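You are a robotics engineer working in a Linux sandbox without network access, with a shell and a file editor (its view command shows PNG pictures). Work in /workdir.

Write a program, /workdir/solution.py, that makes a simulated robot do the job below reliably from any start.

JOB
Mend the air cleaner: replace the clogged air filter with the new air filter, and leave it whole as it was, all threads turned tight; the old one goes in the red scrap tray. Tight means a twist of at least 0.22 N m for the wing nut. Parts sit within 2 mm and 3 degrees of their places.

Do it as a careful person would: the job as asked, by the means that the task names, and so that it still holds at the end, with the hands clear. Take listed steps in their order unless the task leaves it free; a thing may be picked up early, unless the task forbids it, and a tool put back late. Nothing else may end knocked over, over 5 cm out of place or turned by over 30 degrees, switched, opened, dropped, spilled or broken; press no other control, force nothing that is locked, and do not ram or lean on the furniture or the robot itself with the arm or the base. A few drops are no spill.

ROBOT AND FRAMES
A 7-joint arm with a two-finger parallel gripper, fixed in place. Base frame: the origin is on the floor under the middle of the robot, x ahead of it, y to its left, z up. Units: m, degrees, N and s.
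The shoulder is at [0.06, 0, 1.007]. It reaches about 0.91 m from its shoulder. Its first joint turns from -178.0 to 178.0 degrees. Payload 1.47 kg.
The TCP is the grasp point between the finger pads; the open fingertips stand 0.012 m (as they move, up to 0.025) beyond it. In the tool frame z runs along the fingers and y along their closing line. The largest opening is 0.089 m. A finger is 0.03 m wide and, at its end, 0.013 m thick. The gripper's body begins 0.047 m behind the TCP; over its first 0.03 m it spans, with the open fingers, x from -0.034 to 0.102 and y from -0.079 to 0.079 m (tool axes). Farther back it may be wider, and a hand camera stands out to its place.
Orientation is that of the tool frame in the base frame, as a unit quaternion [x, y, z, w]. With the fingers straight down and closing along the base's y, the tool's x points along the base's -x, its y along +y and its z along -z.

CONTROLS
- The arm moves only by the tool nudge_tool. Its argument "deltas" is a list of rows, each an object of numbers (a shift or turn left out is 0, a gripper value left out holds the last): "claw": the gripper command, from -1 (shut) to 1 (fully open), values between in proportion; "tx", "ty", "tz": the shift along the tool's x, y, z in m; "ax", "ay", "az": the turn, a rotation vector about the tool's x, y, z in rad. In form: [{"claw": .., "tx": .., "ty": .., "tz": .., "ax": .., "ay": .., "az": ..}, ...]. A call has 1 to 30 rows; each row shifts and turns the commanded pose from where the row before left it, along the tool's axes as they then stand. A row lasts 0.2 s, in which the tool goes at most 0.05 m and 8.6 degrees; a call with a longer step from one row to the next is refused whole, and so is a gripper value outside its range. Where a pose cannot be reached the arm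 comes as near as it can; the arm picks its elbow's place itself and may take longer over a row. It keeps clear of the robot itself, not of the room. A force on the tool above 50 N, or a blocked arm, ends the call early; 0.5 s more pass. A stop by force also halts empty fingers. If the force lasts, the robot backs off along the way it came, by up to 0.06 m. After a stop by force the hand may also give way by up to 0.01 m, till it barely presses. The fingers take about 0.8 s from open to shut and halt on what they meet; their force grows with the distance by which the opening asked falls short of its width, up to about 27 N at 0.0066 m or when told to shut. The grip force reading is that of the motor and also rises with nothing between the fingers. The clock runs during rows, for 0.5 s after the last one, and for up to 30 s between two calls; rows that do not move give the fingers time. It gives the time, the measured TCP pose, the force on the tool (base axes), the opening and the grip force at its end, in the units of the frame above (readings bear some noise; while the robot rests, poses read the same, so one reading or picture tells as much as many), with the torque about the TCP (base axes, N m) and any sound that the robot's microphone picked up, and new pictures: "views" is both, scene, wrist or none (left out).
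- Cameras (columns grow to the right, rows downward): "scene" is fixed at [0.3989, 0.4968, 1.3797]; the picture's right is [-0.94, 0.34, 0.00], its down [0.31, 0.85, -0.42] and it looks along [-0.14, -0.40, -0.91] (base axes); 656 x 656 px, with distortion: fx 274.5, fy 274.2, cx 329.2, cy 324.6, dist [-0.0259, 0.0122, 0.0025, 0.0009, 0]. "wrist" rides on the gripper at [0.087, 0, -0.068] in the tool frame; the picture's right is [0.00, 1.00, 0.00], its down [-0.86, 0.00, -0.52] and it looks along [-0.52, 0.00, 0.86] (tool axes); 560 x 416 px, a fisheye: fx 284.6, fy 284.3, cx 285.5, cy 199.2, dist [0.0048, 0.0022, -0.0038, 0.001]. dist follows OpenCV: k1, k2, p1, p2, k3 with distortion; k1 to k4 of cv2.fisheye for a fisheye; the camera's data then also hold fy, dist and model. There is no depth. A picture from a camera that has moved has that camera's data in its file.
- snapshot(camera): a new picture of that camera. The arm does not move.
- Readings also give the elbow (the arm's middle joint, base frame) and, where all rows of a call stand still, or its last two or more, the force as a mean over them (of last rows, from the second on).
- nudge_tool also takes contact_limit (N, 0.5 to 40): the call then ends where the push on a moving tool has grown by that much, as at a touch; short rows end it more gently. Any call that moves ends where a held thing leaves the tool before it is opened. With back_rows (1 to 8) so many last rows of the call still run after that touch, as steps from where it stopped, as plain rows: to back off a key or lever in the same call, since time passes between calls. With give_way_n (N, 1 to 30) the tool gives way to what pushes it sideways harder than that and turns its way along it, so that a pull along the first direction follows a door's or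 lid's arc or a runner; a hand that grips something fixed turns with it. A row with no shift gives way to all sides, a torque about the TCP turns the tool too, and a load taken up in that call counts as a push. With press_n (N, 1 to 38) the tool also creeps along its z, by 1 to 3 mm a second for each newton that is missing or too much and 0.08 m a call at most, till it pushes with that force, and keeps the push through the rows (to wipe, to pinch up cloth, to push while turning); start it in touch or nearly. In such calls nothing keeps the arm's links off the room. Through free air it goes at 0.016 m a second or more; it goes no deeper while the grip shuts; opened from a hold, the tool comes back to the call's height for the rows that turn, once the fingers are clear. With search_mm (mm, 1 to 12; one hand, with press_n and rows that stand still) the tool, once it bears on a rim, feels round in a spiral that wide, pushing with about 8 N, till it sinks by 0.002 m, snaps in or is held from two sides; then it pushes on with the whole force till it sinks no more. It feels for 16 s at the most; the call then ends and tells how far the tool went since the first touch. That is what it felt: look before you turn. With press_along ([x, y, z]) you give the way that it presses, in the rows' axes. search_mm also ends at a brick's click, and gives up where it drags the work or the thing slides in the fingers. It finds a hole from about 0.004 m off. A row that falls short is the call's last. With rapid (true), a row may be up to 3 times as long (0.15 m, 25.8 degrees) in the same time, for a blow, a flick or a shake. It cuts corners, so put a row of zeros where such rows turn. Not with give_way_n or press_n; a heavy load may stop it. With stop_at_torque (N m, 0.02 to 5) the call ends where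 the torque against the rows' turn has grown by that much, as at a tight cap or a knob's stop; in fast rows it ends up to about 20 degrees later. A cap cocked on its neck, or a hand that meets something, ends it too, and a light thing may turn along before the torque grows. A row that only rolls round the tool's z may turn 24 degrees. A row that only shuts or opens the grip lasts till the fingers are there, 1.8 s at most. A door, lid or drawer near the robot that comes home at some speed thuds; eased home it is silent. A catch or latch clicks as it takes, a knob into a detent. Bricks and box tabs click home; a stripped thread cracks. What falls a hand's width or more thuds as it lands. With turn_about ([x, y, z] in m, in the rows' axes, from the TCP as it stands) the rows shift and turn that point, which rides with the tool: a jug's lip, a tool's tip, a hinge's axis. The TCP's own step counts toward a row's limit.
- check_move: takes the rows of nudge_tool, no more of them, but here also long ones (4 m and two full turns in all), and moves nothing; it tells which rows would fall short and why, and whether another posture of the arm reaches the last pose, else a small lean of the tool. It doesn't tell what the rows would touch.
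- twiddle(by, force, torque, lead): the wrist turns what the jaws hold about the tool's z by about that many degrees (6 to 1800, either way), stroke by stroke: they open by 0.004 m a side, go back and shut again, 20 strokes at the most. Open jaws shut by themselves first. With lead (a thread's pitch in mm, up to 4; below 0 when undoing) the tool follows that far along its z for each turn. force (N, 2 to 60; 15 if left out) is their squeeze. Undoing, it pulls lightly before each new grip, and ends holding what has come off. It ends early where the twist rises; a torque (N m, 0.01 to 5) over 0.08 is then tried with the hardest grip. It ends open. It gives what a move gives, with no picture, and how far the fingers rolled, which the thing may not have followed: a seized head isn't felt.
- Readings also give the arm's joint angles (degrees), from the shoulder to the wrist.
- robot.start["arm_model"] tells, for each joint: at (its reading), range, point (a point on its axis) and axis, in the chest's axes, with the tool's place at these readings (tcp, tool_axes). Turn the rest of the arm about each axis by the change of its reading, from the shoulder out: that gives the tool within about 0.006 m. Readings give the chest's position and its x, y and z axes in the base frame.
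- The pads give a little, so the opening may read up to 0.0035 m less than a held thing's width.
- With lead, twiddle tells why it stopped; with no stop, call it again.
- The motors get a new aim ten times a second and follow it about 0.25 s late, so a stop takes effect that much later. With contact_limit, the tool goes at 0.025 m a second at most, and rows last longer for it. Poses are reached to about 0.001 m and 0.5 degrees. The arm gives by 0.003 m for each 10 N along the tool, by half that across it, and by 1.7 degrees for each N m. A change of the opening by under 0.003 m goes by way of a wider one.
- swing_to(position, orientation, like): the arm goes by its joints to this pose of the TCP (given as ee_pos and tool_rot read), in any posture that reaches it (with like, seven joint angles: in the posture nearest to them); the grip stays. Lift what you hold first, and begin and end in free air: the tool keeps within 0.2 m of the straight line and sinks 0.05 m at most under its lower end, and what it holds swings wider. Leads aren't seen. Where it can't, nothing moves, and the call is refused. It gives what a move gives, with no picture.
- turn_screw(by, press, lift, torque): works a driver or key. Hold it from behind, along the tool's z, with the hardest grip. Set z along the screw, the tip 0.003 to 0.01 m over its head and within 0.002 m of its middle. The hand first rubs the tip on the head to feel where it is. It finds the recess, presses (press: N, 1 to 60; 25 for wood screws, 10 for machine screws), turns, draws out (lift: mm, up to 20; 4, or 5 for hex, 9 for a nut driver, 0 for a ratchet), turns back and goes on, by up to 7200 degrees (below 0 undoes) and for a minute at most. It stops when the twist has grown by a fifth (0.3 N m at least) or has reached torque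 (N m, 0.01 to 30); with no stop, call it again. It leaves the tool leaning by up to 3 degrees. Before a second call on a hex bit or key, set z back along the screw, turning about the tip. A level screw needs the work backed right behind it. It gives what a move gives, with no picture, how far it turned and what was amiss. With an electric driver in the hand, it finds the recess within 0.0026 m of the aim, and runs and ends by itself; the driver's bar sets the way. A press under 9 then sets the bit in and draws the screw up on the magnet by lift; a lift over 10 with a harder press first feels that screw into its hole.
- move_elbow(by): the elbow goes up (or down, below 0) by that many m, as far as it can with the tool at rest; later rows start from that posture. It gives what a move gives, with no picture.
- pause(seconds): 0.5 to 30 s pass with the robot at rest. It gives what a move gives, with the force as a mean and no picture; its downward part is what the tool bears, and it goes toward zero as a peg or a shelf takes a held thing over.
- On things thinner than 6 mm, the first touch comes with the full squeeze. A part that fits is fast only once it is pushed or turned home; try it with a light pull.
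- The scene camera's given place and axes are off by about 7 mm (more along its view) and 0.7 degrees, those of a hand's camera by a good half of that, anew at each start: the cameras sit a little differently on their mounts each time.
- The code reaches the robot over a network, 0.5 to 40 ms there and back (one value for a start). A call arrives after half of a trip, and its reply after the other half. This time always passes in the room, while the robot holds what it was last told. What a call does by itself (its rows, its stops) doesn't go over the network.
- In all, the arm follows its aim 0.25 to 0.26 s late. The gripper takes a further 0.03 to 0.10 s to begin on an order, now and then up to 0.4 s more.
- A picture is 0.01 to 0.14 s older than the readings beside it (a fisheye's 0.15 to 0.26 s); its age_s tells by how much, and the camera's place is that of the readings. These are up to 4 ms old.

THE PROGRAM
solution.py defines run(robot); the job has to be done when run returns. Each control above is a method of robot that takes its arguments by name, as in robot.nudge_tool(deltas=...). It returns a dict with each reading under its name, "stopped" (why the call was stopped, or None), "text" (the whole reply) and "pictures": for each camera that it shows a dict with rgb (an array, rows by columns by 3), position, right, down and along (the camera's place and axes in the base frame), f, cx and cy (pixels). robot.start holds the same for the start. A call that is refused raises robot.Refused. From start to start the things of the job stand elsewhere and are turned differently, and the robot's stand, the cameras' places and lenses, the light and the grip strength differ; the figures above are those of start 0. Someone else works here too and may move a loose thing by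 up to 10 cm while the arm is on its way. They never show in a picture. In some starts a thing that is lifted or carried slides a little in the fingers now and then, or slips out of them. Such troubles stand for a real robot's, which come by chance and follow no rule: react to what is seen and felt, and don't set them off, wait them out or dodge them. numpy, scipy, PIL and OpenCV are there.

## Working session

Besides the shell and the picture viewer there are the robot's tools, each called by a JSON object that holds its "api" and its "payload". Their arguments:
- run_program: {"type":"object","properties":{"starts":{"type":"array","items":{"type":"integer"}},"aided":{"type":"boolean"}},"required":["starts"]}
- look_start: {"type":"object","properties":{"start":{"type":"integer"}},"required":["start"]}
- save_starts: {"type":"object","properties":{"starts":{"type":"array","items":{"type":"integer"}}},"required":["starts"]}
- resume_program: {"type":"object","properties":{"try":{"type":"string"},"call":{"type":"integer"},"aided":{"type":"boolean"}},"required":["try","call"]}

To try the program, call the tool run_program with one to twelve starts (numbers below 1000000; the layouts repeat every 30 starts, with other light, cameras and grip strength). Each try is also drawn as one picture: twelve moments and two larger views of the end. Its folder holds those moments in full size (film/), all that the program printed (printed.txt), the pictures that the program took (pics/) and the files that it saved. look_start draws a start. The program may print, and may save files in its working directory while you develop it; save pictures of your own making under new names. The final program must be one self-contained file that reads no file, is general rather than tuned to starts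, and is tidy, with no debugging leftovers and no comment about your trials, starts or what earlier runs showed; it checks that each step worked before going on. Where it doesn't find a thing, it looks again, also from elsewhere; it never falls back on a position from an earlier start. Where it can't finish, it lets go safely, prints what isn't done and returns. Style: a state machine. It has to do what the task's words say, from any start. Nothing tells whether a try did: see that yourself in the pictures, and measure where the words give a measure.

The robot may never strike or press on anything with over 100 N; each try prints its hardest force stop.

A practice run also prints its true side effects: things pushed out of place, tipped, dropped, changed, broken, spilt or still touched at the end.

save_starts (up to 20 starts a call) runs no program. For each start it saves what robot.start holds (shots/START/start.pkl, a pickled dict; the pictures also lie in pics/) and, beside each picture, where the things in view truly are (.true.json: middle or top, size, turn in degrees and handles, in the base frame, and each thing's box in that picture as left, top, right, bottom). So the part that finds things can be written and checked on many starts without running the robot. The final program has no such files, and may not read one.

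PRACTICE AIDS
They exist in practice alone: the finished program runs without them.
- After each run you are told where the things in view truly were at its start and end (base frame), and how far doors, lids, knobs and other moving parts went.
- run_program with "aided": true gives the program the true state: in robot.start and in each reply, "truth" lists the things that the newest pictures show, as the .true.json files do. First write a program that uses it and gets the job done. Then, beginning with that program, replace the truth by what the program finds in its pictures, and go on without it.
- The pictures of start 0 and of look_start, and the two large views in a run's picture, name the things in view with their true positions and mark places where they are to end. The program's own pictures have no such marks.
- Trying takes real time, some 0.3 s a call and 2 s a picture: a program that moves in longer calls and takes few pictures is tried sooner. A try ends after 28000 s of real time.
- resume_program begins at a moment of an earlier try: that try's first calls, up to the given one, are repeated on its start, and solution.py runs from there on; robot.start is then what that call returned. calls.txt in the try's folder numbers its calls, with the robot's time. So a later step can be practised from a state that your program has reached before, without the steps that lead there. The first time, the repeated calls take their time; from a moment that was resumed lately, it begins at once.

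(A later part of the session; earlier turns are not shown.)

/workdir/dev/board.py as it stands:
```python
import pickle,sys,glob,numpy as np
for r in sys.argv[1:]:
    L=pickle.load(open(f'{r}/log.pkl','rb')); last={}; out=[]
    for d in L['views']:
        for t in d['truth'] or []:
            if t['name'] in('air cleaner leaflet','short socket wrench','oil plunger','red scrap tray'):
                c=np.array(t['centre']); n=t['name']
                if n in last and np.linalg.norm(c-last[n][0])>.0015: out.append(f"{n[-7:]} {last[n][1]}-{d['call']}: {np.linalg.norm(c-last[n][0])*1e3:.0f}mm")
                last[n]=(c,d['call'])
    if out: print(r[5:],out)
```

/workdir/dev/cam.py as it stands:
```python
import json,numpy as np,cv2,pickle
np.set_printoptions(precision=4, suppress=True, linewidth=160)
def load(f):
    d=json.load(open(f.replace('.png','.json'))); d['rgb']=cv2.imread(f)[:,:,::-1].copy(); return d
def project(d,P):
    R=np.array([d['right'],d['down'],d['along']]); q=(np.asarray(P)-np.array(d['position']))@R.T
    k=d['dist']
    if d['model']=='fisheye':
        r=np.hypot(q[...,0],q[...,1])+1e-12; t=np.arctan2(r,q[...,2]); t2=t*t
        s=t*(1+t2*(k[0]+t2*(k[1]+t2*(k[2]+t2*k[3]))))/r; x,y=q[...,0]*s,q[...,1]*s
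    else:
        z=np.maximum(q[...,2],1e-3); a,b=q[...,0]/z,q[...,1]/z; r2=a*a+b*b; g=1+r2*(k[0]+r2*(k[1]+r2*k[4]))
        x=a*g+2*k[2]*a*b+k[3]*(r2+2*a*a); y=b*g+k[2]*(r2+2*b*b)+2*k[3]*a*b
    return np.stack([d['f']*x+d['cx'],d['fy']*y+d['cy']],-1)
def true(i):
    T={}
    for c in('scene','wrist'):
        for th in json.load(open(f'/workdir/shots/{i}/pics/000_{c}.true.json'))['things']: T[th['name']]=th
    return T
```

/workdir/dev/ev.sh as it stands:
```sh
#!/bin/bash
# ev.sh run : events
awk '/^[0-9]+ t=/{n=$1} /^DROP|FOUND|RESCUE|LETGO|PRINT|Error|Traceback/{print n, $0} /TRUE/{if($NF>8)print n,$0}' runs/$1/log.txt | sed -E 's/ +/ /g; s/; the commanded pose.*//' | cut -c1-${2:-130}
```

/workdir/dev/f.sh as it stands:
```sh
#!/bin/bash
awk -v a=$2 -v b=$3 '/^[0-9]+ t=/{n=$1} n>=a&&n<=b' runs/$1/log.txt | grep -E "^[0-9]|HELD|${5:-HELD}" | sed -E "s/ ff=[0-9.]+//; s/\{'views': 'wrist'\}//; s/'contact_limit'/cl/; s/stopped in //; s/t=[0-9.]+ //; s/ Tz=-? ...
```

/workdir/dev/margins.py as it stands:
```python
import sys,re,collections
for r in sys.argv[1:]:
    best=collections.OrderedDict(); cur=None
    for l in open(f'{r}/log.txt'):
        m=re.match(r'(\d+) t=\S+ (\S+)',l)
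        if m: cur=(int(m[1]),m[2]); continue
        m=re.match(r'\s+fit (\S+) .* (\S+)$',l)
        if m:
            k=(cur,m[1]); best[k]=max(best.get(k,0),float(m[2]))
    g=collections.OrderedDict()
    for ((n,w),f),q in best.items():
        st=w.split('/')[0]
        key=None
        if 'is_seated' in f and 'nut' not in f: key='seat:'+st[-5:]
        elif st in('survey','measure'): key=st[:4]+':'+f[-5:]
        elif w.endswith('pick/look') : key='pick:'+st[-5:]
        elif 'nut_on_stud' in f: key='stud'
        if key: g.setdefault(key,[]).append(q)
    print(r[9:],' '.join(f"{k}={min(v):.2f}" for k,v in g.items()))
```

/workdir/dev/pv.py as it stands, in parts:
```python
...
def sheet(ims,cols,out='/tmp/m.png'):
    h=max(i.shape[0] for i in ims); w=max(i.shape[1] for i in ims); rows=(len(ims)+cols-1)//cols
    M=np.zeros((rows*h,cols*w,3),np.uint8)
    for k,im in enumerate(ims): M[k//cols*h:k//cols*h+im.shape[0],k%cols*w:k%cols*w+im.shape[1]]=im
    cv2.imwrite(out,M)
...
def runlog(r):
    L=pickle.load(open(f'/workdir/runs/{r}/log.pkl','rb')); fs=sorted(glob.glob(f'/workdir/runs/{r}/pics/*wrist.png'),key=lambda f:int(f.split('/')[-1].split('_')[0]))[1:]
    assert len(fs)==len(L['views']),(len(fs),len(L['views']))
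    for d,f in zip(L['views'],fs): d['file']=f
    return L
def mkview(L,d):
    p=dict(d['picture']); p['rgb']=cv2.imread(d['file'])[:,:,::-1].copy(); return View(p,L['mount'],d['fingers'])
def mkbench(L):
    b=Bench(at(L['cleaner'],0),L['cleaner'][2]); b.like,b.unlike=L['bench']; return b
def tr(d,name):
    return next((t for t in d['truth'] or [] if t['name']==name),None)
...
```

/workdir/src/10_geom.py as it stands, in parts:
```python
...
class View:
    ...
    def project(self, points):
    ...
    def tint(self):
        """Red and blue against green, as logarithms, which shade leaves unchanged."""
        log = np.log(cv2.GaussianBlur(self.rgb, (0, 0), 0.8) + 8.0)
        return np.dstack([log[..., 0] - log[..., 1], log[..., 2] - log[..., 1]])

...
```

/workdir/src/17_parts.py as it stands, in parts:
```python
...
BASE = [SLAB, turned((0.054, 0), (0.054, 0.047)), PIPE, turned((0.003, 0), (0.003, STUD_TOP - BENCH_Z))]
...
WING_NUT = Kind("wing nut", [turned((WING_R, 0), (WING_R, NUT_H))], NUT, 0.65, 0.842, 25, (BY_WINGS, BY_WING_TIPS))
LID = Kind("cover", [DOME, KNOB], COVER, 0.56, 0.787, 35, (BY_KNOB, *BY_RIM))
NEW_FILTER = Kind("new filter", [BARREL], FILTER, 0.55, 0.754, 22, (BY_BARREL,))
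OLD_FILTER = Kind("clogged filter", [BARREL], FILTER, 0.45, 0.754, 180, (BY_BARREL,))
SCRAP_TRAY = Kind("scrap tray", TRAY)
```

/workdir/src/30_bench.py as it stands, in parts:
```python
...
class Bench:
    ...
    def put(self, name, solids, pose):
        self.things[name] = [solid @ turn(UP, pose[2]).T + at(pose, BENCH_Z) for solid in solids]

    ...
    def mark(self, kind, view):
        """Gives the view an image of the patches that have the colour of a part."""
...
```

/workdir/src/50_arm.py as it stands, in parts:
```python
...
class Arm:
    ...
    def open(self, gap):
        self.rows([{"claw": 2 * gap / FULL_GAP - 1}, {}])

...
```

{"api": "run_program", "payload": {"starts": [72,73,74,75,76,77,78,79,80,81,82,83], "aided": true}}

```text
start 72: the program ran to its end; ended at 649 s after 380 calls; force stops 0; side effects: none; picture: runs/023_start72/film.png
truly, at the start (base frame, m): new air filter middle [0.112, 0.572, 0.775], turned 168.0 degrees; air cleaner cover middle [0.32, 0.535, 0.814], turned 0.0 degrees; wing nut middle [0.32, 0.535, 0.851], turned 0.0 degrees; scrap top [0.504, 0.507, 0.744], turned -2.0 degrees
truly, at the end (base frame, m): air cleaner cover middle [0.319, 0.535, 0.814], turned 0.0 degrees; wing nut middle [0.32, 0.535, 0.851], turned 152.0 degrees; clogged air filter middle [0.504, 0.504, 0.779], turned 0.0 degrees; scrap top [0.504, 0.507, 0.744], turned -2.0 degrees; air cleaner leaflet middle [0.326, 0.766, 0.873], turned -1.0 degrees; red scrap tray middle [0.504, 0.507, 0.756], turned -2.0 degrees; short socket wrench middle [-0.07, 0.6, 0.807], turned 90.0 degrees; oil plunger middle [-0.044, 0.47, 0.756], turned 0.0 degrees; rotor screw middle [-0.082, 0.47, 0.755], turned 0.0 degrees
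scrap_old: the clogged filter does not stand where it was set down
The air cleaner is mended.

start 73: the program ran to its end; ended at 2288 s after 822 calls; force stops 0; side effects: none; picture: runs/023_start73/film.png
truly, at the start (base frame, m): new air filter middle [0.77, 0.1, 0.775], turned -166.0 degrees; air cleaner cover middle [0.633, 0.308, 0.814], turned 135.0 degrees; wing nut middle [0.633, 0.308, 0.851], turned 135.0 degrees; scrap top [0.505, 0.421, 0.744], turned 124.0 degrees; red scrap tray middle [0.505, 0.421, 0.756], turned 124.0 degrees
truly, at the end (base frame, m): air cleaner cover middle [0.632, 0.307, 0.815], turned 130.0 degrees; wing nut middle [0.685, 0.144, 0.749], turned -173.0 degrees; clogged air filter middle [0.509, 0.421, 0.773], turned -60.0 degrees; scrap top [0.505, 0.421, 0.744], turned 124.0 degrees; red scrap tray middle [0.505, 0.421, 0.756], turned 124.0 degrees; air cleaner leaflet middle [0.481, 0.146, 0.873], turned 136.0 degrees
scrap_old: a part slipped out of the fingers
start_nut: a part slipped out of the fingers
recover: the wing nut is not in sight
recover: the wing nut is not in the fingers
recover: a part slipped out of the fingers
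recover: the wing nut is not in sight
recover: the wing nut is not in sight
start_nut: a part slipped out of the fingers
recover: the wing nut is not in sight
Not done: stopped at the step 'recover'. On the cleaner: new filter, cover.

start 74: the program ran to its end; ended at 790 s after 440 calls; force stops 0; side effects: none; picture: runs/023_start74/film.png
truly, at the start (base frame, m): new air filter middle [0.603, -0.36, 0.775], turned 55.0 degrees; air cleaner cover middle [0.665, -0.18, 0.814], turned 90.0 degrees; wing nut middle [0.665, -0.18, 0.851], turned 90.0 degrees; scrap top [0.644, -0.011, 0.744], turned 109.0 degrees; air cleaner leaflet middle [0.424, -0.18, 0.873], turned 90.0 degrees
truly, at the end (base frame, m): air cleaner cover middle [0.665, -0.181, 0.814], turned 87.0 degrees; wing nut middle [0.665, -0.18, 0.851], turned -111.0 degrees; clogged air filter middle [0.642, -0.009, 0.779], turned 136.0 degrees; scrap top [0.644, -0.011, 0.744], turned 109.0 degrees; red scrap tray middle [0.644, -0.011, 0.756], turned 109.0 degrees; air cleaner leaflet middle [0.424, -0.18, 0.873], turned 90.0 degrees
scrap_old: something is in the way of the clogged filter
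putting down: something is in the way of the clogged filter
recover: the fingers struck something at the clogged filter
The air cleaner is mended.

start 75: the program ran to its end; ended at 624 s after 372 calls; force stops 0; side effects: none; picture: runs/023_start75/film.png
truly, at the start (base frame, m): new air filter middle [0.749, 0.038, 0.775], turned -130.0 degrees; air cleaner cover middle [0.668, 0.202, 0.814], turned 135.0 degrees; wing nut middle [0.668, 0.202, 0.851], turned 135.0 degrees; scrap top [0.538, 0.35, 0.744], turned 126.0 degrees; red scrap tray middle [0.538, 0.35, 0.756], turned 126.0 degrees
truly, at the end (base frame, m): air cleaner cover middle [0.669, 0.202, 0.814], turned 135.0 degrees; wing nut middle [0.668, 0.202, 0.851], turned -76.0 degrees; clogged air filter middle [0.536, 0.357, 0.779], turned 136.0 degrees; air cleaner leaflet middle [0.526, 0.0, 0.873], turned 135.0 degrees; red scrap tray middle [0.538, 0.35, 0.756], turned 126.0 degrees
The air cleaner is mended.

start 76: the program ran to its end; ended at 636 s after 372 calls; force stops 0; side effects: none; picture: runs/023_start76/film.png
truly, at the start (base frame, m): new air filter middle [0.776, 0.123, 0.775], turned -172.0 degrees; air cleaner cover middle [0.668, 0.202, 0.814], turned 135.0 degrees; wing nut middle [0.668, 0.202, 0.851], turned 135.0 degrees; scrap top [0.543, 0.362, 0.744], turned 123.0 degrees; air cleaner leaflet middle [0.453, 0.096, 0.873], turned 132.0 degrees; red scrap tray middle [0.543, 0.362, 0.756], turned 123.0 degrees
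truly, at the end (base frame, m): air cleaner cover middle [0.668, 0.201, 0.814], turned 132.0 degrees; wing nut middle [0.668, 0.202, 0.851], turned -74.0 degrees; clogged air filter middle [0.546, 0.36, 0.779], turned 150.0 degrees; scrap top [0.543, 0.362, 0.744], turned 123.0 degrees; air cleaner leaflet middle [0.453, 0.096, 0.873], turned 132.0 degrees; red scrap tray middle [0.543, 0.362, 0.756], turned 123.0 degrees; short socket wrench middle [0.898, -0.12, 0.807], turned -135.0 degrees
The air cleaner is mended.

start 77: the program ran to its end; ended at 628 s after 364 calls; force stops 0; side effects: none; picture: runs/023_start77/film.png
truly, at the start (base frame, m): new air filter middle [0.385, 0.587, 0.775], turned 12.0 degrees; air cleaner cover middle [0.435, 0.38, 0.814], turned -90.0 degrees; wing nut middle [0.435, 0.38, 0.851], turned -90.0 degrees; scrap top [0.426, 0.178, 0.744], turned -96.0 degrees; red scrap tray middle [0.426, 0.178, 0.756], turned -96.0 degrees; air cleaner leaflet middle [0.67, 0.381, 0.873], turned -89.0 degrees
truly, at the end (base frame, m): air cleaner cover middle [0.435, 0.38, 0.814], turned -31.0 degrees; wing nut middle [0.435, 0.38, 0.851], turned -48.0 degrees; clogged air filter middle [0.425, 0.179, 0.779], turned -90.0 degrees; scrap top [0.426, 0.178, 0.744], turned -96.0 degrees; air cleaner leaflet middle [0.67, 0.381, 0.873], turned -89.0 degrees; red scrap tray middle [0.426, 0.178, 0.756], turned -96.0 degrees; short socket wrench middle [0.5, 0.77, 0.807], turned 0.0 degrees; oil plunger middle [0.37, 0.744, 0.756], turned -90.0 degrees; rotor screw middle [0.37, 0.782, 0.755], turned -90.0 degrees
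The air cleaner is mended.

start 78: the program ran to its end; ended at 614 s after 355 calls; force stops 0; side effects: none; picture: runs/023_start78/film.png
truly, at the start (base frame, m): new air filter middle [0.439, 0.531, 0.775], turned 166.0 degrees; air cleaner cover middle [0.435, 0.28, 0.814], turned -90.0 degrees; wing nut middle [0.435, 0.28, 0.851], turned -90.0 degrees; scrap top [0.453, 0.074, 0.744], turned -82.0 degrees; red scrap tray middle [0.453, 0.074, 0.756], turned -82.0 degrees
truly, at the end (base frame, m): air cleaner cover middle [0.436, 0.28, 0.814], turned -91.0 degrees; wing nut middle [0.435, 0.28, 0.851], turned -71.0 degrees; clogged air filter middle [0.448, 0.074, 0.779], turned -90.0 degrees; scrap top [0.453, 0.074, 0.744], turned -82.0 degrees; air cleaner leaflet middle [0.67, 0.277, 0.873], turned -88.0 degrees; red scrap tray middle [0.453, 0.074, 0.756], turned -82.0 degrees; short socket wrench middle [0.5, 0.67, 0.807], turned 0.0 degrees; oil plunger middle [0.37, 0.644, 0.756], turned -90.0 degrees
The air cleaner is mended.

start 79: the program ran to its end; ended at 642 s after 379 calls; force stops 0; side effects: none; picture: runs/023_start79/film.png
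truly, at the start (base frame, m): new air filter middle [0.678, -0.25, 0.775], turned 22.0 degrees; air cleaner cover middle [0.506, -0.463, 0.814], turned -135.0 degrees; wing nut middle [0.506, -0.463, 0.851], turned -135.0 degrees; scrap top [0.381, -0.592, 0.744], turned -133.0 degrees
truly, at the end (base frame, m): air cleaner cover middle [0.506, -0.463, 0.814], turned -136.0 degrees; wing nut middle [0.506, -0.463, 0.851], turned 42.0 degrees; clogged air filter middle [0.381, -0.589, 0.779], turned -135.0 degrees; scrap top [0.381, -0.592, 0.744], turned -133.0 degrees; air cleaner leaflet middle [0.667, -0.617, 0.873], turned -137.0 degrees; red scrap tray middle [0.381, -0.592, 0.756], turned -133.0 degrees; short socket wrench middle [0.827, -0.233, 0.807], turned -45.0 degrees; oil plunger middle [0.717, -0.16, 0.756], turned -135.0 degrees
The air cleaner is mended.

start 80: the program ran to its end; ended at 705 s after 403 calls; force stops 0; side effects: none; picture: runs/023_start80/film.png
truly, at the start (base frame, m): new air filter middle [0.594, -0.424, 0.775], turned 137.0 degrees; air cleaner cover middle [0.615, -0.28, 0.814], turned 90.0 degrees; wing nut middle [0.615, -0.28, 0.851], turned 90.0 degrees; scrap top [0.655, -0.105, 0.744], turned 97.0 degrees; air cleaner leaflet middle [0.394, -0.211, 0.873], turned 92.0 degrees
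truly, at the end (base frame, m): air cleaner cover middle [0.615, -0.281, 0.814], turned 44.0 degrees; wing nut middle [0.615, -0.28, 0.851], turned -120.0 degrees; clogged air filter middle [0.655, -0.105, 0.779], turned 90.0 degrees; scrap top [0.655, -0.105, 0.744], turned 97.0 degrees; air cleaner leaflet middle [0.394, -0.211, 0.873], turned 92.0 degrees; red scrap tray middle [0.655, -0.105, 0.756], turned 97.0 degrees; short socket wrench middle [0.55, -0.67, 0.807], turned 180.0 degrees; oil plunger middle [0.68, -0.644, 0.756], turned 90.0 degrees; rotor screw middle [0.68, -0.682, 0.755], turned 90.0 degrees
remove_cover: the cover is not on its seat
The air cleaner is mended.

start 81: the program ran to its end; ended at 621 s after 359 calls; force stops 0; side effects: none; picture: runs/023_start81/film.png
truly, at the start (base frame, m): new air filter middle [0.166, 0.662, 0.775], turned -118.0 degrees; air cleaner cover middle [0.393, 0.505, 0.814], turned -45.0 degrees; wing nut middle [0.393, 0.505, 0.851], turned -45.0 degrees; scrap top [0.526, 0.391, 0.744], turned -34.0 degrees
truly, at the end (base frame, m): air cleaner cover middle [0.393, 0.506, 0.814], turned -44.0 degrees; wing nut middle [0.393, 0.505, 0.851], turned -37.0 degrees; clogged air filter middle [0.525, 0.394, 0.779], turned -45.0 degrees; scrap top [0.526, 0.391, 0.744], turned -34.0 degrees; air cleaner leaflet middle [0.598, 0.622, 0.873], turned -43.0 degrees; red scrap tray middle [0.526, 0.391, 0.756], turned -34.0 degrees; short socket wrench middle [0.163, 0.827, 0.807], turned 45.0 degrees; oil plunger middle [0.089, 0.717, 0.756], turned -45.0 degrees; rotor screw middle [0.062, 0.744, 0.755], turned -45.0 degrees
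The air cleaner is mended.

start 82: the program ran to its end; ended at 644 s after 375 calls; force stops 0; side effects: none; picture: runs/023_start82/film.png
truly, at the start (base frame, m): new air filter middle [0.78, -0.016, 0.775], turned -50.0 degrees; air cleaner cover middle [0.704, 0.166, 0.814], turned 135.0 degrees; wing nut middle [0.704, 0.166, 0.851], turned 135.0 degrees; scrap top [0.529, 0.309, 0.744], turned 134.0 degrees; air cleaner leaflet middle [0.503, 0.037, 0.873], turned 133.0 degrees
truly, at the end (base frame, m): air cleaner cover middle [0.704, 0.166, 0.814], turned 135.0 degrees; wing nut middle [0.704, 0.166, 0.851], turned -94.0 degrees; clogged air filter middle [0.529, 0.315, 0.779], turned -180.0 degrees; scrap top [0.529, 0.309, 0.744], turned 134.0 degrees; air cleaner leaflet middle [0.503, 0.037, 0.873], turned 133.0 degrees; red scrap tray middle [0.529, 0.309, 0.756], turned 134.0 degrees; short socket wrench middle [0.933, -0.155, 0.807], turned -135.0 degrees; oil plunger middle [1.007, -0.045, 0.756], turned 135.0 degrees
The air cleaner is mended.

start 83: the program ran to its end; ended at 690 s after 416 calls; force stops 0; side effects: none; picture: runs/023_start83/film.png
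truly, at the start (base frame, m): new air filter middle [0.593, -0.421, 0.775], turned -25.0 degrees; air cleaner cover middle [0.665, -0.18, 0.814], turned 90.0 degrees; wing nut middle [0.665, -0.18, 0.851], turned 90.0 degrees; scrap top [0.66, 0.028, 0.744], turned 76.0 degrees; air cleaner leaflet middle [0.44, -0.105, 0.873], turned 90.0 degrees
truly, at the end (base frame, m): air cleaner cover middle [0.664, -0.18, 0.814], turned 92.0 degrees; wing nut middle [0.665, -0.18, 0.851], turned -111.0 degrees; clogged air filter middle [0.66, 0.035, 0.779], turned 105.0 degrees; scrap top [0.66, 0.028, 0.744], turned 76.0 degrees; air cleaner leaflet middle [0.44, -0.105, 0.873], turned 90.0 degrees; red scrap tray middle [0.66, 0.028, 0.756], turned 76.0 degrees
The air cleaner is mended.
```

```bash
cd /workdir; for s in 72 73 74 80; do echo == $s; dev/ev.sh 023_start$s; done; python3 dev/board.py runs/023_*; python3 dev/margins.py runs/023_*
```

```text
== 72
173 PRINT scrap_old: the clogged filter does not stand where it was set down
182 FOUND clogged filter [504 503 780] tilt 3 toward 66 merit 0.45 from axis 187
380 PRINT The air cleaner is mended.
== 73
158 PRINT scrap_old: a part slipped out of the fingers
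163 TRUE clogged air filter [564 362 794] yaw 112.0 tilt 67
167 FOUND clogged filter [565 360 796] tilt 67 toward 141 merit 0.55 from axis 87
173 FOUND clogged filter [565 360 795] tilt 63 toward 139 merit 0.52 from axis 86
181 RESCUE clogged filter grip 0 against 63 lean 0 gap 57.6
191 LETGO lean 0 of 63
198 TRUE clogged air filter [509 421 773] yaw -60.0 tilt 90
202 FOUND clogged filter [509 421 772] tilt 88 toward 30 merit 0.77 from axis 168
269 PRINT start_nut: a part slipped out of the fingers
274 TRUE wing nut [686 194 746] yaw 166.0 tilt 123
278 FOUND wing nut [923 98 755] tilt 101 toward 4 merit 0.33 from axis 358
284 FOUND wing nut [983 58 755] tilt 149 toward 169 merit 0.3 from axis 430
290 FOUND wing nut [681 191 747] tilt 57 toward 169 merit 0.33 from axis 126
296 FOUND wing nut [681 192 750] tilt 50 toward 145 merit 0.36 from axis 125
302 FOUND wing nut [653 294 867] tilt 125 toward 22 merit 0.08 from axis 24
308 FOUND wing nut [682 191 755] tilt 69 toward 160 merit 0.32 from axis 126
314 FOUND wing nut [681 191 749] tilt 56 toward 156 merit 0.37 from axis 126
320 FOUND wing nut [863 7 751] tilt 61 toward -90 merit 0.26 from axis 378
326 FOUND wing nut [686 194 747] tilt 116 toward 77 merit 0.24 from axis 125
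334 FOUND wing nut [637 255 749] tilt 0 toward 0 merit 0.0 from axis 52
334 PRINT recover: the wing nut is not in sight
343 FOUND wing nut [924 97 754] tilt 41 toward 14 merit 0.33 from axis 359
349 FOUND wing nut [984 58 754] tilt 153 toward 156 merit 0.32 from axis 431
355 FOUND wing nut [681 190 747] tilt 58 toward 171 merit 0.33 from axis 126
361 FOUND wing nut [681 192 749] tilt 50 toward 147 merit 0.35 from axis 125
367 FOUND wing nut [688 192 750] tilt 157 toward 98 merit 0.25 from axis 128
373 FOUND wing nut [681 191 749] tilt 49 toward 158 merit 0.37 from axis 126
379 FOUND wing nut [682 190 754] tilt 72 toward 164 merit 0.4 from axis 127
385 FOUND wing nut [682 192 751] tilt 48 toward 145 merit 0.41 from axis 125
392 RESCUE wing nut grip 1 against -5 lean -5 gap 8.8
403 LETGO lean 0 of -5
410 TRUE wing nut [703 166 747] yaw -164.0 tilt 90
414 FOUND wing nut [704 165 752] tilt 92 toward 107 merit 0.81 from axis 159
421 RESCUE wing nut grip 1 against 0 lean 0 gap 13.7
432 LETGO lean 0 of 0
439 TRUE wing nut [690 162 747] yaw 168.0 tilt 90
443 FOUND wing nut [690 161 750] tilt 86 toward 79 merit 0.83 from axis 157
451 RESCUE wing nut grip 1 against 0 lean 0 gap 10.9
460 LETGO lean 0 of 0
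467 TRUE wing nut [688 164 747] yaw 158.0 tilt 90
471 FOUND wing nut [688 163 751] tilt 88 toward 70 merit 0.8 from axis 155
480 RESCUE wing nut grip 1 against 0 lean 0 gap 11.2
491 LETGO lean 0 of 0
498 TRUE wing nut [689 164 747] yaw 157.0 tilt 90
502 FOUND wing nut [689 163 751] tilt 85 toward 70 merit 0.82 from axis 155
510 RESCUE wing nut grip 1 against 0 lean 0 gap 8.3
519 LETGO lean 0 of 0
526 TRUE wing nut [683 163 747] yaw 147.0 tilt 90
530 FOUND wing nut [683 162 750] tilt 85 toward 59 merit 0.8 from axis 153
537 RESCUE wing nut grip 1 against 0 lean 0 gap 0.1
538 PRINT recover: the wing nut is not in the fingers
545 TRUE wing nut [674 170 747] yaw 132.0 tilt 90
549 FOUND wing nut [674 169 750] tilt 89 toward 43 merit 0.55 from axis 144
556 RESCUE wing nut grip 1 against -5 lean -5 gap 11.2
567 LETGO lean 0 of -5
574 TRUE wing nut [689 164 747] yaw 157.0 tilt 90
578 FOUND wing nut [689 164 752] tilt 84 toward 69 merit 0.81 from axis 154
585 PRINT recover: a part slipped out of the fingers
596 FOUND wing nut [926 97 753] tilt 38 toward 16 merit 0.33 from axis 360
602 FOUND wing nut [980 60 753] tilt 64 toward -113 merit 0.25 from axis 426
608 FOUND wing nut [682 143 750] tilt 4 toward -121 merit 0.5 from axis 171
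614 FOUND wing nut [934 87 772] tilt 109 toward 89 merit 0.13 from axis 373
620 FOUND wing nut [682 142 750] tilt 2 toward 89 merit 0.44 from axis 173
626 FOUND wing nut [953 61 759] tilt 107 toward -87 merit 0.13 from axis 404
632 FOUND wing nut [682 142 750] tilt 1 toward 119 merit 0.55 from axis 172
638 FOUND wing nut [953 62 755] tilt 126 toward -92 merit 0.14 from axis 403
644 FOUND wing nut [863 8 751] tilt 56 toward -86 merit 0.21 from axis 378
650 FOUND wing nut [982 58 755] tilt 147 toward 165 merit 0.26 from axis 429
658 FOUND wing nut [656 175 760] tilt 98 toward -109 merit 0.05 from axis 134
658 PRINT recover: the wing nut is not in sight
667 FOUND wing nut [944 77 757] tilt 124 toward 55 merit 0.21 from axis 387
673 FOUND wing nut [987 59 752] tilt 147 toward 120 merit 0.29 from axis 432
679 FOUND wing nut [682 143 751] tilt 6 toward 146 merit 0.64 from axis 171
685 FOUND wing nut [955 65 755] tilt 122 toward -7 merit 0.15 from axis 403
691 FOUND wing nut [683 139 748] tilt 79 toward -75 merit 0.57 from axis 175
697 FOUND wing nut [949 66 758] tilt 146 toward -120 merit 0.13 from axis 397
703 FOUND wing nut [682 142 749] tilt 2 toward -156 merit 0.56 from axis 173
709 FOUND wing nut [940 82 767] tilt 140 toward 65 merit 0.16 from axis 381
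715 FOUND wing nut [864 7 749] tilt 91 toward -91 merit 0.22 from axis 379
721 FOUND wing nut [862 7 751] tilt 55 toward -63 merit 0.32 from axis 378
729 FOUND wing nut [663 172 760] tilt 102 toward -140 merit 0.05 from axis 139
729 PRINT recover: the wing nut is not in sight
738 FOUND wing nut [683 144 753] tilt 5 toward -132 merit 0.63 from axis 171
754 PRINT start_nut: a part slipped out of the fingers
763 FOUND wing nut [937 84 767] tilt 123 toward 78 merit 0.18 from axis 378
769 FOUND wing nut [930 106 755] tilt 64 toward -90 merit 0.24 from axis 359
775 FOUND wing nut [891 -13 759] tilt 88 toward -48 merit 0.28 from axis 411
783 FOUND wing nut [685 143 751] tilt 77 toward -78 merit 0.43 from axis 173
789 FOUND wing nut [949 67 752] tilt 46 toward -150 merit 0.17 from axis 397
795 FOUND wing nut [685 142 749] tilt 1 toward 160 merit 0.53 from axis 173
801 FOUND wing nut [934 85 760] tilt 100 toward 50 merit 0.15 from axis 375
807 FOUND wing nut [865 7 748] tilt 71 toward -99 merit 0.24 from axis 379
813 FOUND wing nut [877 -4 753] tilt 34 toward -54 merit 0.26 from axis 395
821 FOUND wing nut [629 240 806] tilt 137 toward -145 merit 0.04 from axis 68
821 PRINT recover: the wing nut is not in sight
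822 PRINT Not done: stopped at the step 'recover'. On the cleaner: new filter, cover.
== 74
172 PRINT scrap_old: something is in the way of the clogged filter
182 PRINT putting down: something is in the way of the clogged filter
193 FOUND clogged filter [743 91 772] tilt 0 toward -153 merit 0.61 from axis 282
201 PRINT recover: the fingers struck something at the clogged filter
212 FOUND clogged filter [771 78 772] tilt 0 toward 159 merit 0.58 from axis 280
220 RESCUE clogged filter grip 0 against 5 lean 5 gap 56.7
228 LETGO lean 0 of 5
239 FOUND clogged filter [641 -10 778] tilt 0 toward -42 merit 0.84 from axis 172
440 PRINT The air cleaner is mended.
== 80
133 PRINT remove_cover: the cover is not on its seat
142 FOUND cover [615 -279 816] tilt 2 toward 171 merit 0.63 from axis 0
148 RESCUE cover grip 0 against -2 lean 0 gap 37.8
158 LETGO lean 20 of -2
169 FOUND cover [550 -542 769] tilt 1 toward 97 merit 0.81 from axis 270
403 PRINT The air cleaner is mended.
start72 surv:nding=0.94 meas:asure=1.00 meas:nding=0.93 stud=0.79 seat:cover=0.83 seat:p_old=0.89 pick:ilter=0.78 pick:cover=0.70 pick:t_nut=0.72
start73 surv:nding=1.00 meas:asure=0.99 meas:nding=0.93 stud=0.77 seat:cover=0.80 seat:p_old=1.00 pick:ilter=0.80 pick:cover=0.80 pick:t_nut=0.93
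start74 surv:nding=0.98 meas:asure=1.00 meas:nding=0.94 stud=0.77 seat:cover=0.81 seat:p_old=1.00 pick:ilter=0.99 pick:cover=0.79 pick:t_nut=0.93
start75 surv:nding=0.97 meas:asure=0.99 meas:nding=0.87 stud=0.88 seat:cover=0.68 seat:p_old=1.00 pick:ilter=0.73 pick:cover=0.81 pick:t_nut=0.81
start76 surv:nding=0.96 meas:asure=1.00 meas:nding=0.95 stud=0.77 seat:cover=0.84 seat:p_old=0.98 pick:ilter=0.89 pick:cover=0.82 pick:t_nut=0.81
start77 surv:nding=0.97 meas:asure=0.99 meas:nding=0.83 stud=0.99 seat:cover=0.73 seat:p_old=0.98 pick:ilter=0.89 pick:cover=0.72 pick:t_nut=0.93
start78 surv:nding=0.95 meas:asure=1.00 meas:nding=0.82 stud=0.97 seat:cover=0.78 seat:p_old=0.93 pick:ilter=0.95 pick:cover=0.76 pick:t_nut=0.81
start79 surv:nding=0.99 meas:asure=0.99 meas:nding=0.90 stud=0.79 seat:cover=0.73 seat:p_old=1.00 pick:ilter=0.91 pick:cover=0.69 pick:t_nut=0.81
start80 surv:nding=0.98 meas:asure=0.99 meas:nding=0.83 stud=0.88 seat:cover=0.58 seat:p_old=1.00 pick:ilter=0.84 pick:cover=0.69 pick:t_nut=0.93
start81 surv:nding=0.97 meas:asure=0.99 meas:nding=0.79 stud=0.93 seat:cover=0.82 seat:p_old=0.92 pick:ilter=0.93 pick:cover=0.68 pick:t_nut=0.82
start82 surv:nding=0.99 meas:asure=1.00 meas:nding=0.97 stud=0.89 seat:cover=0.81 seat:p_old=1.00 pick:ilter=0.85 pick:cover=0.84 pick:t_nut=0.95
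start83 surv:nding=0.97 meas:asure=1.00 meas:nding=0.93 stud=0.79 seat:cover=0.76 seat:p_old=0.99 pick:ilter=0.98 pick:cover=0.84 pick:t_nut=0.85
```

View /workdir/runs/023_start73/film.png

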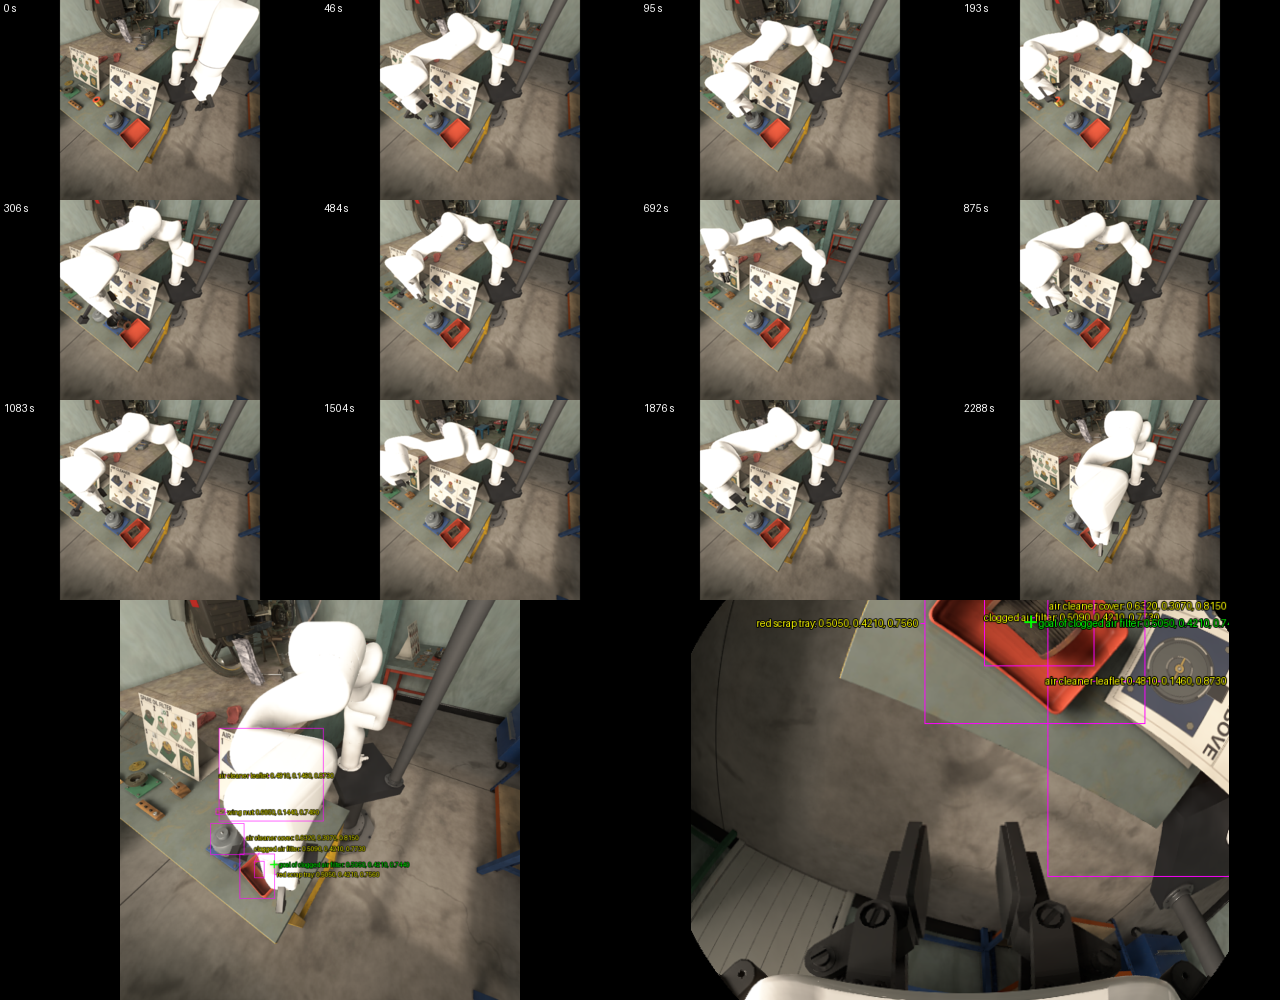

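```bash
cd /workdir; cat > /tmp/t29.py <<'E'
exec(open('/workdir/dev/pv.py').read())
r=sys.argv[1]; L=runlog(r); ims=[]
for d in L['views']:
    if d['call'] in map(int,sys.argv[2:]): 
        im=cv2.imread(d['file']); cv2.putText(im,str(d['call']),(5,20),0,.6,(255,255,255),2); ims.append(im)
sheet(ims,3)
E
python3 /tmp/t29.py 023_start73 274 276 278 286 288 290;  dev/f.sh 023_start74 158 183 170 'TRUE|fit'
```

```text
158 grasp/travel/feel 17 {cl: 5.0} p=[665.3 -179.4 856.5] az=-29.7 L=-0.1 gap=59.5 F=[-0.1 -0.1 -0.5] q3=-4 q7=12 
159 grasp/open 2 p=[665.5 -179.7 857.6] az=-29.5 L=0.2 gap=73.7 F=[0.0 -0.1 -0.1] q3=-4 q7=11 
160 grasp/settle/go 3 p=[665.2 -180.9 845.1] az=-30.1 L=-0.1 gap=73.7 F=[-0.1 0.1 -0.1] q3=-4 q7=12 
161 grasp/feel 7 {cl: 3.0} p=[665.7 -179.8 817.8] az=-30.1 L=-0.1 gap=73.7 F=[0.1 0.0 -0.8] q3=-4 q7=12 
162 grasp/settle 3 p=[664.8 -180.4 818.1] az=-30.1 L=-0.1 gap=73.7 F=[-0.3 -0.1 0.2] q3=-4 q7=12 
163 grasp/shut 3 p=[664.8 -180.3 818.2] az=-30.1 L=-0.1 gap=56.8 F=[0.0 0.1 0.3] q3=-4 q7=12 
164 grasp/look 1 p=[664.8 -180.3 818.2] az=-30.1 L=-0.1 gap=56.8 F=[0.1 -0.0 -0.1] q3=-4 q7=12 
 fit grasp/sight_hold [-0.0001, 0.0003, 0.0638, -0.4068] 0.71
165 grasp/lift/rise/feel 12 {cl: 12.0} p=[664.8 -180.6 877.9] az=-30.1 L=0.0 gap=56.8 F=[-0.5 -0.4 -0.2] q3=-4 q7=12 
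166 grasp/lift/rise/go/go 5 p=[662.9 -181.0 939.5] az=-30.1 L=0.1 gap=56.8 F=[-0.1 -0.1 -0.2] q3=-4 q7=12 
167 grasp/lift/check_hold/look 1 p=[662.8 -181.0 939.2] az=-30.1 L=0.0 gap=56.8 F=[0.1 0.3 -0.7] q3=-4 q7=12 
 HELD clogged air filter [0.2 0.2 48.2] yaw 89.0 tilt 0
 fit check_hold/sight_hold [0.0015, -0.0, 0.0763, 6.3265] 0.38
168 scrap/carry/travel/go/go 8 p=[640.8 -9.8 942.0] az=-30.3 L=-0.3 gap=56.8 F=[0.0 0.6 -0.3] q3=-1 q7=29 
169 scrap/carry/check_hold/look 1 p=[640.9 -10.0 942.0] az=-30.3 L=-0.3 gap=56.8 F=[-0.3 0.1 -0.5] q3=-1 q7=29 
 HELD clogged air filter [-0.5 0.4 48.0] yaw 88.0 tilt 0
170 scrap/set_down/travel/feel 22 {cl: 5.0} p=[639.6 -9.7 833.0] az=-29.8 L=-0.1 gap=56.8 F=[0.3 0.4 -0.3] q3=-1 q7=28 
171 scrap/set_down/check_hold/look 1 p=[639.9 -9.6 833.5] az=-29.8 L=-0.2 gap=56.8 F=[-0.1 -0.1 -0.5] q3=-1 q7=28 
 HELD clogged air filter [-0.1 -0.4 47.5] yaw 89.0 tilt 0
172 scrap/set_down/feel 23 {cl: 2.0} p=[640.9 -9.4 827.2] az=-29.8 L=-0.1 gap=56.8 F=[-0.6 0.8 0.8] q3=-1 q7=28 STOP row 5: touch
173 lift/rise/feel 6 {cl: 12.0} p=[640.6 -9.8 852.3] az=-29.8 L=0.1 gap=56.8 F=[0.4 0.0 -0.9] q3=-1 q7=29 
174 lift/rise/go/go 5 p=[640.6 -10.7 939.0] az=-29.8 L=0.2 gap=56.8 F=[-0.2 -0.3 -0.1] q3=-2 q7=28 
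175 lift/check_hold/look 1 p=[640.5 -10.7 938.8] az=-29.8 L=0.2 gap=56.8 F=[0.2 0.0 -0.5] q3=-2 q7=28 
 HELD clogged air filter [0.4 -0.1 47.8] yaw 89.0 tilt 0
176 park/carry/travel/go/go 7 p=[736.9 88.4 939.5] az=-29.8 L=0.2 gap=56.8 F=[-0.1 -0.0 -0.4] q3=0 q7=37 
177 park/carry/travel/go/go 6 p=[735.9 89.3 940.4] az=-0.2 L=-0.1 gap=56.8 F=[0.1 -0.1 -0.8] q3=5 q7=9 
178 park/carry/travel/go/go 3 p=[735.2 87.9 940.4] az=0.3 L=-0.1 gap=56.8 F=[0.0 -0.5 -0.5] q3=5 q7=9 
179 park/carry/check_hold/look 1 p=[735.2 87.9 940.4] az=0.3 L=-0.1 gap=56.8 F=[0.1 0.0 -0.7] q3=5 q7=9 
 HELD clogged air filter [-0.1 -0.1 48.4] yaw 119.0 tilt 0
 fit check_hold/sight_hold [0.0056, 0.0013, 0.068, 1.8232] 0.31
 fit find_part/best_standing [0.6236, -0.1642, -2.1588] 0.31
180 park/set_down/travel/feel 23 {cl: 5.0} p=[744.7 90.3 830.7] az=0.3 L=-0.1 gap=56.8 F=[0.0 1.0 -0.6] q3=4 q7=9 
181 park/set_down/check_hold/look 1 p=[744.2 91.4 830.6] az=0.3 L=-0.1 gap=56.8 F=[0.4 -0.3 -0.8] q3=4 q7=9 
 HELD clogged air filter [-0.1 0.4 47.6] yaw 119.0 tilt 0
 fit check_hold/sight_hold [0.0017, 0.0005, 0.0744, 7.6453] 0.35
182 park/set_down/feel 24 {cl: 2.0} p=[744.6 91.5 823.2] az=0.3 L=-0.1 gap=56.8 F=[-0.4 0.4 0.6] q3=4 q7=9 STOP row 6: touch
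183 open 2 p=[744.6 91.4 823.3] az=0.3 L=-0.1 gap=71.9 F=[-0.0 -0.2 -0.2] q3=4 q7=9 
```

View /tmp/m.png

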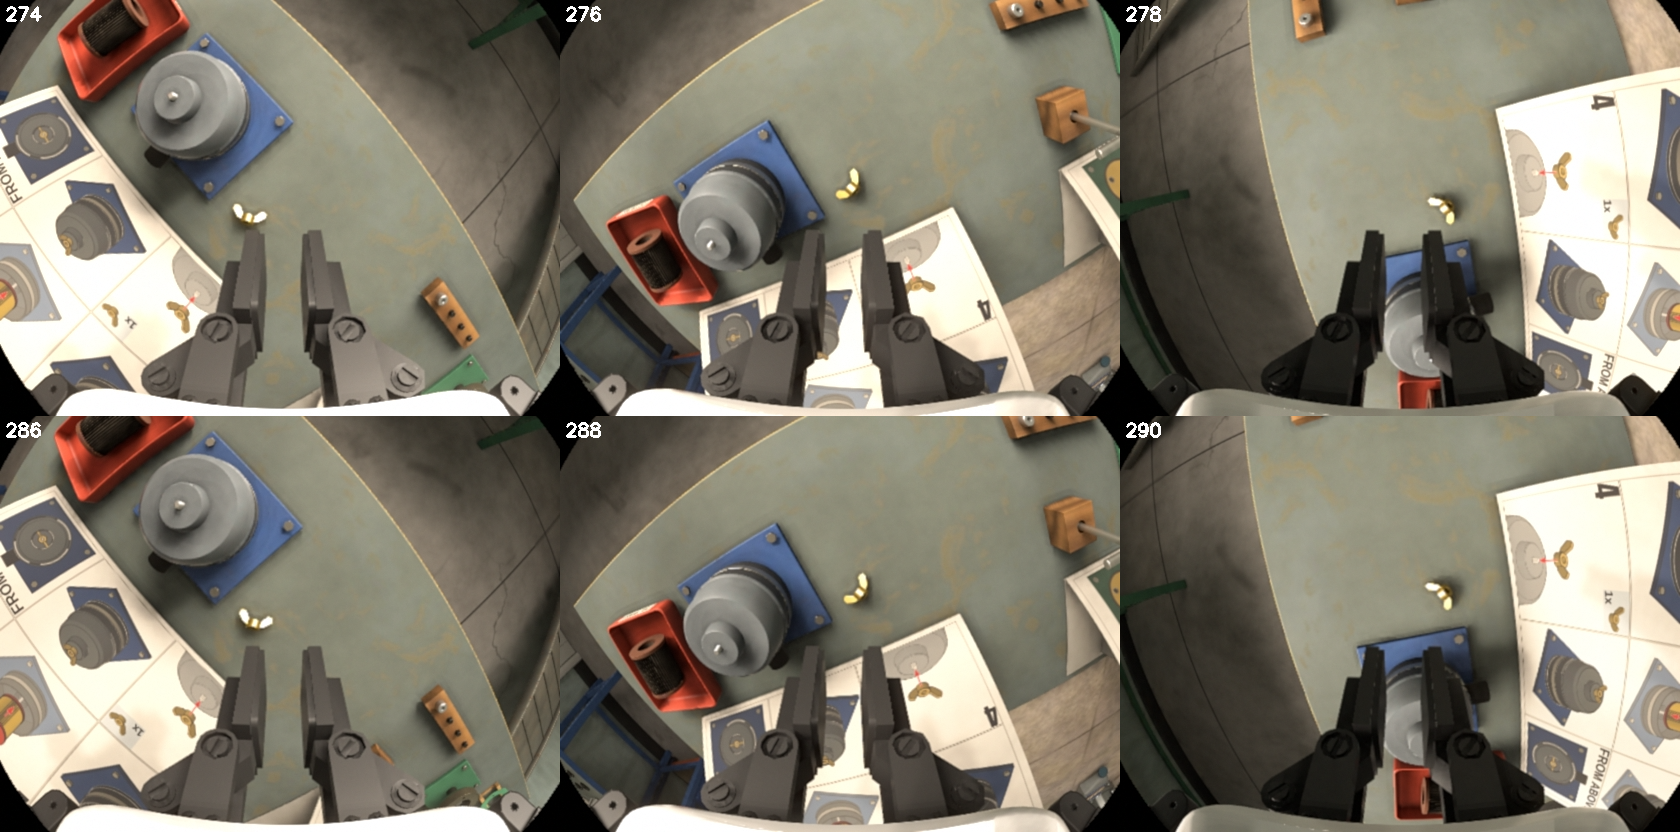

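```bash
cd /workdir; grep -A4 "remove_cover/is_seated/view_from/look" runs/023_start80/log.txt | cut -c1-150; cat > /tmp/t30.py <<'E'
exec(open('/workdir/dev/pv.py').read())
K={'nut':(WING_NUT,'wing nut'),'lid':(LID,'air cleaner cover'),'new':(NEW_FILTER,'new air filter'),'old':(OLD_FILTER,'clogged air filter')}
kind,name=K[sys.argv[1]]; ims=[]
for a in sys.argv[2:]:
    r,calls=a.split(':'); L=runlog(r); b=mkbench(L); b.put('cleaner',BASE,L['cleaner'])
    for d in L['views']:
        if str(d['call']) in calls.split(','):
            if 'drop' in d: b.things={ {x.name:x for x in (WING_NUT,LID,NEW_FILTER,OLD_FILTER,SCRAP_TRAY)}.get(n,n):s for n,s in d['drop'][2].items()}
            v=mkview(L,d); b.mark(kind,v); t=tr(d,name)
            if not t: continue
            u=v.project(np.array(t['centre'])); R=30 if kind is WING_NUT else 90; x,y=np.clip(u-R,0,[560-2*R,416-2*R]).astype(int); s=180//R
            T=b.tint(v)[y:y+2*R,x:x+2*R]
            tiles=[v.rgb[y:y+2*R,x:x+2*R,::-1],np.dstack([v.marks[y:y+2*R,x:x+2*R]*255]*3),np.clip(128+T[...,[1,2,0]]*[200,100,200],0,255)]
            ims.append(np.vstack([cv2.resize(np.uint8(t),(240,240),interpolation=cv2.INTER_NEAREST) for t in tiles[:2]]))
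sheet(ims,7)
E
python3 /tmp/t30.py old 023_start72:173,178,180,182 023_start73:163,165,167; cp /tmp/m.png /tmp/m1.png;  python3 /tmp/t30.py nut 023_start73:274,276,278,410,604,606,608; python3 -c "
import cv2,numpy as np
cv2.imwrite('/tmp/m.png',np.vstack([cv2.imread('/tmp/m1.png'),cv2.imread('/tmp/m.png')]))"
```

```text
133 t=224.5 remove_cover/is_seated/view_from/look 1 {'views': 'wrist'} p=[616.2 -279.8 937.5] az=-15.1 L=0.2 gap=20.1 ff=0.0 F=[-0.0 -0.3 -0.1] Tz=-0.
   TRUE wing nut [546 -11 749] yaw 165.0 tilt 0
   fit remove_cover/is_seated [0.6175, -0.2796, 0.7915] 0.58
   fit remove_cover/is_seated [0.6183, -0.2796, 0.7927] 0.58
   PRINT remove_cover: the cover is not on its seat
```

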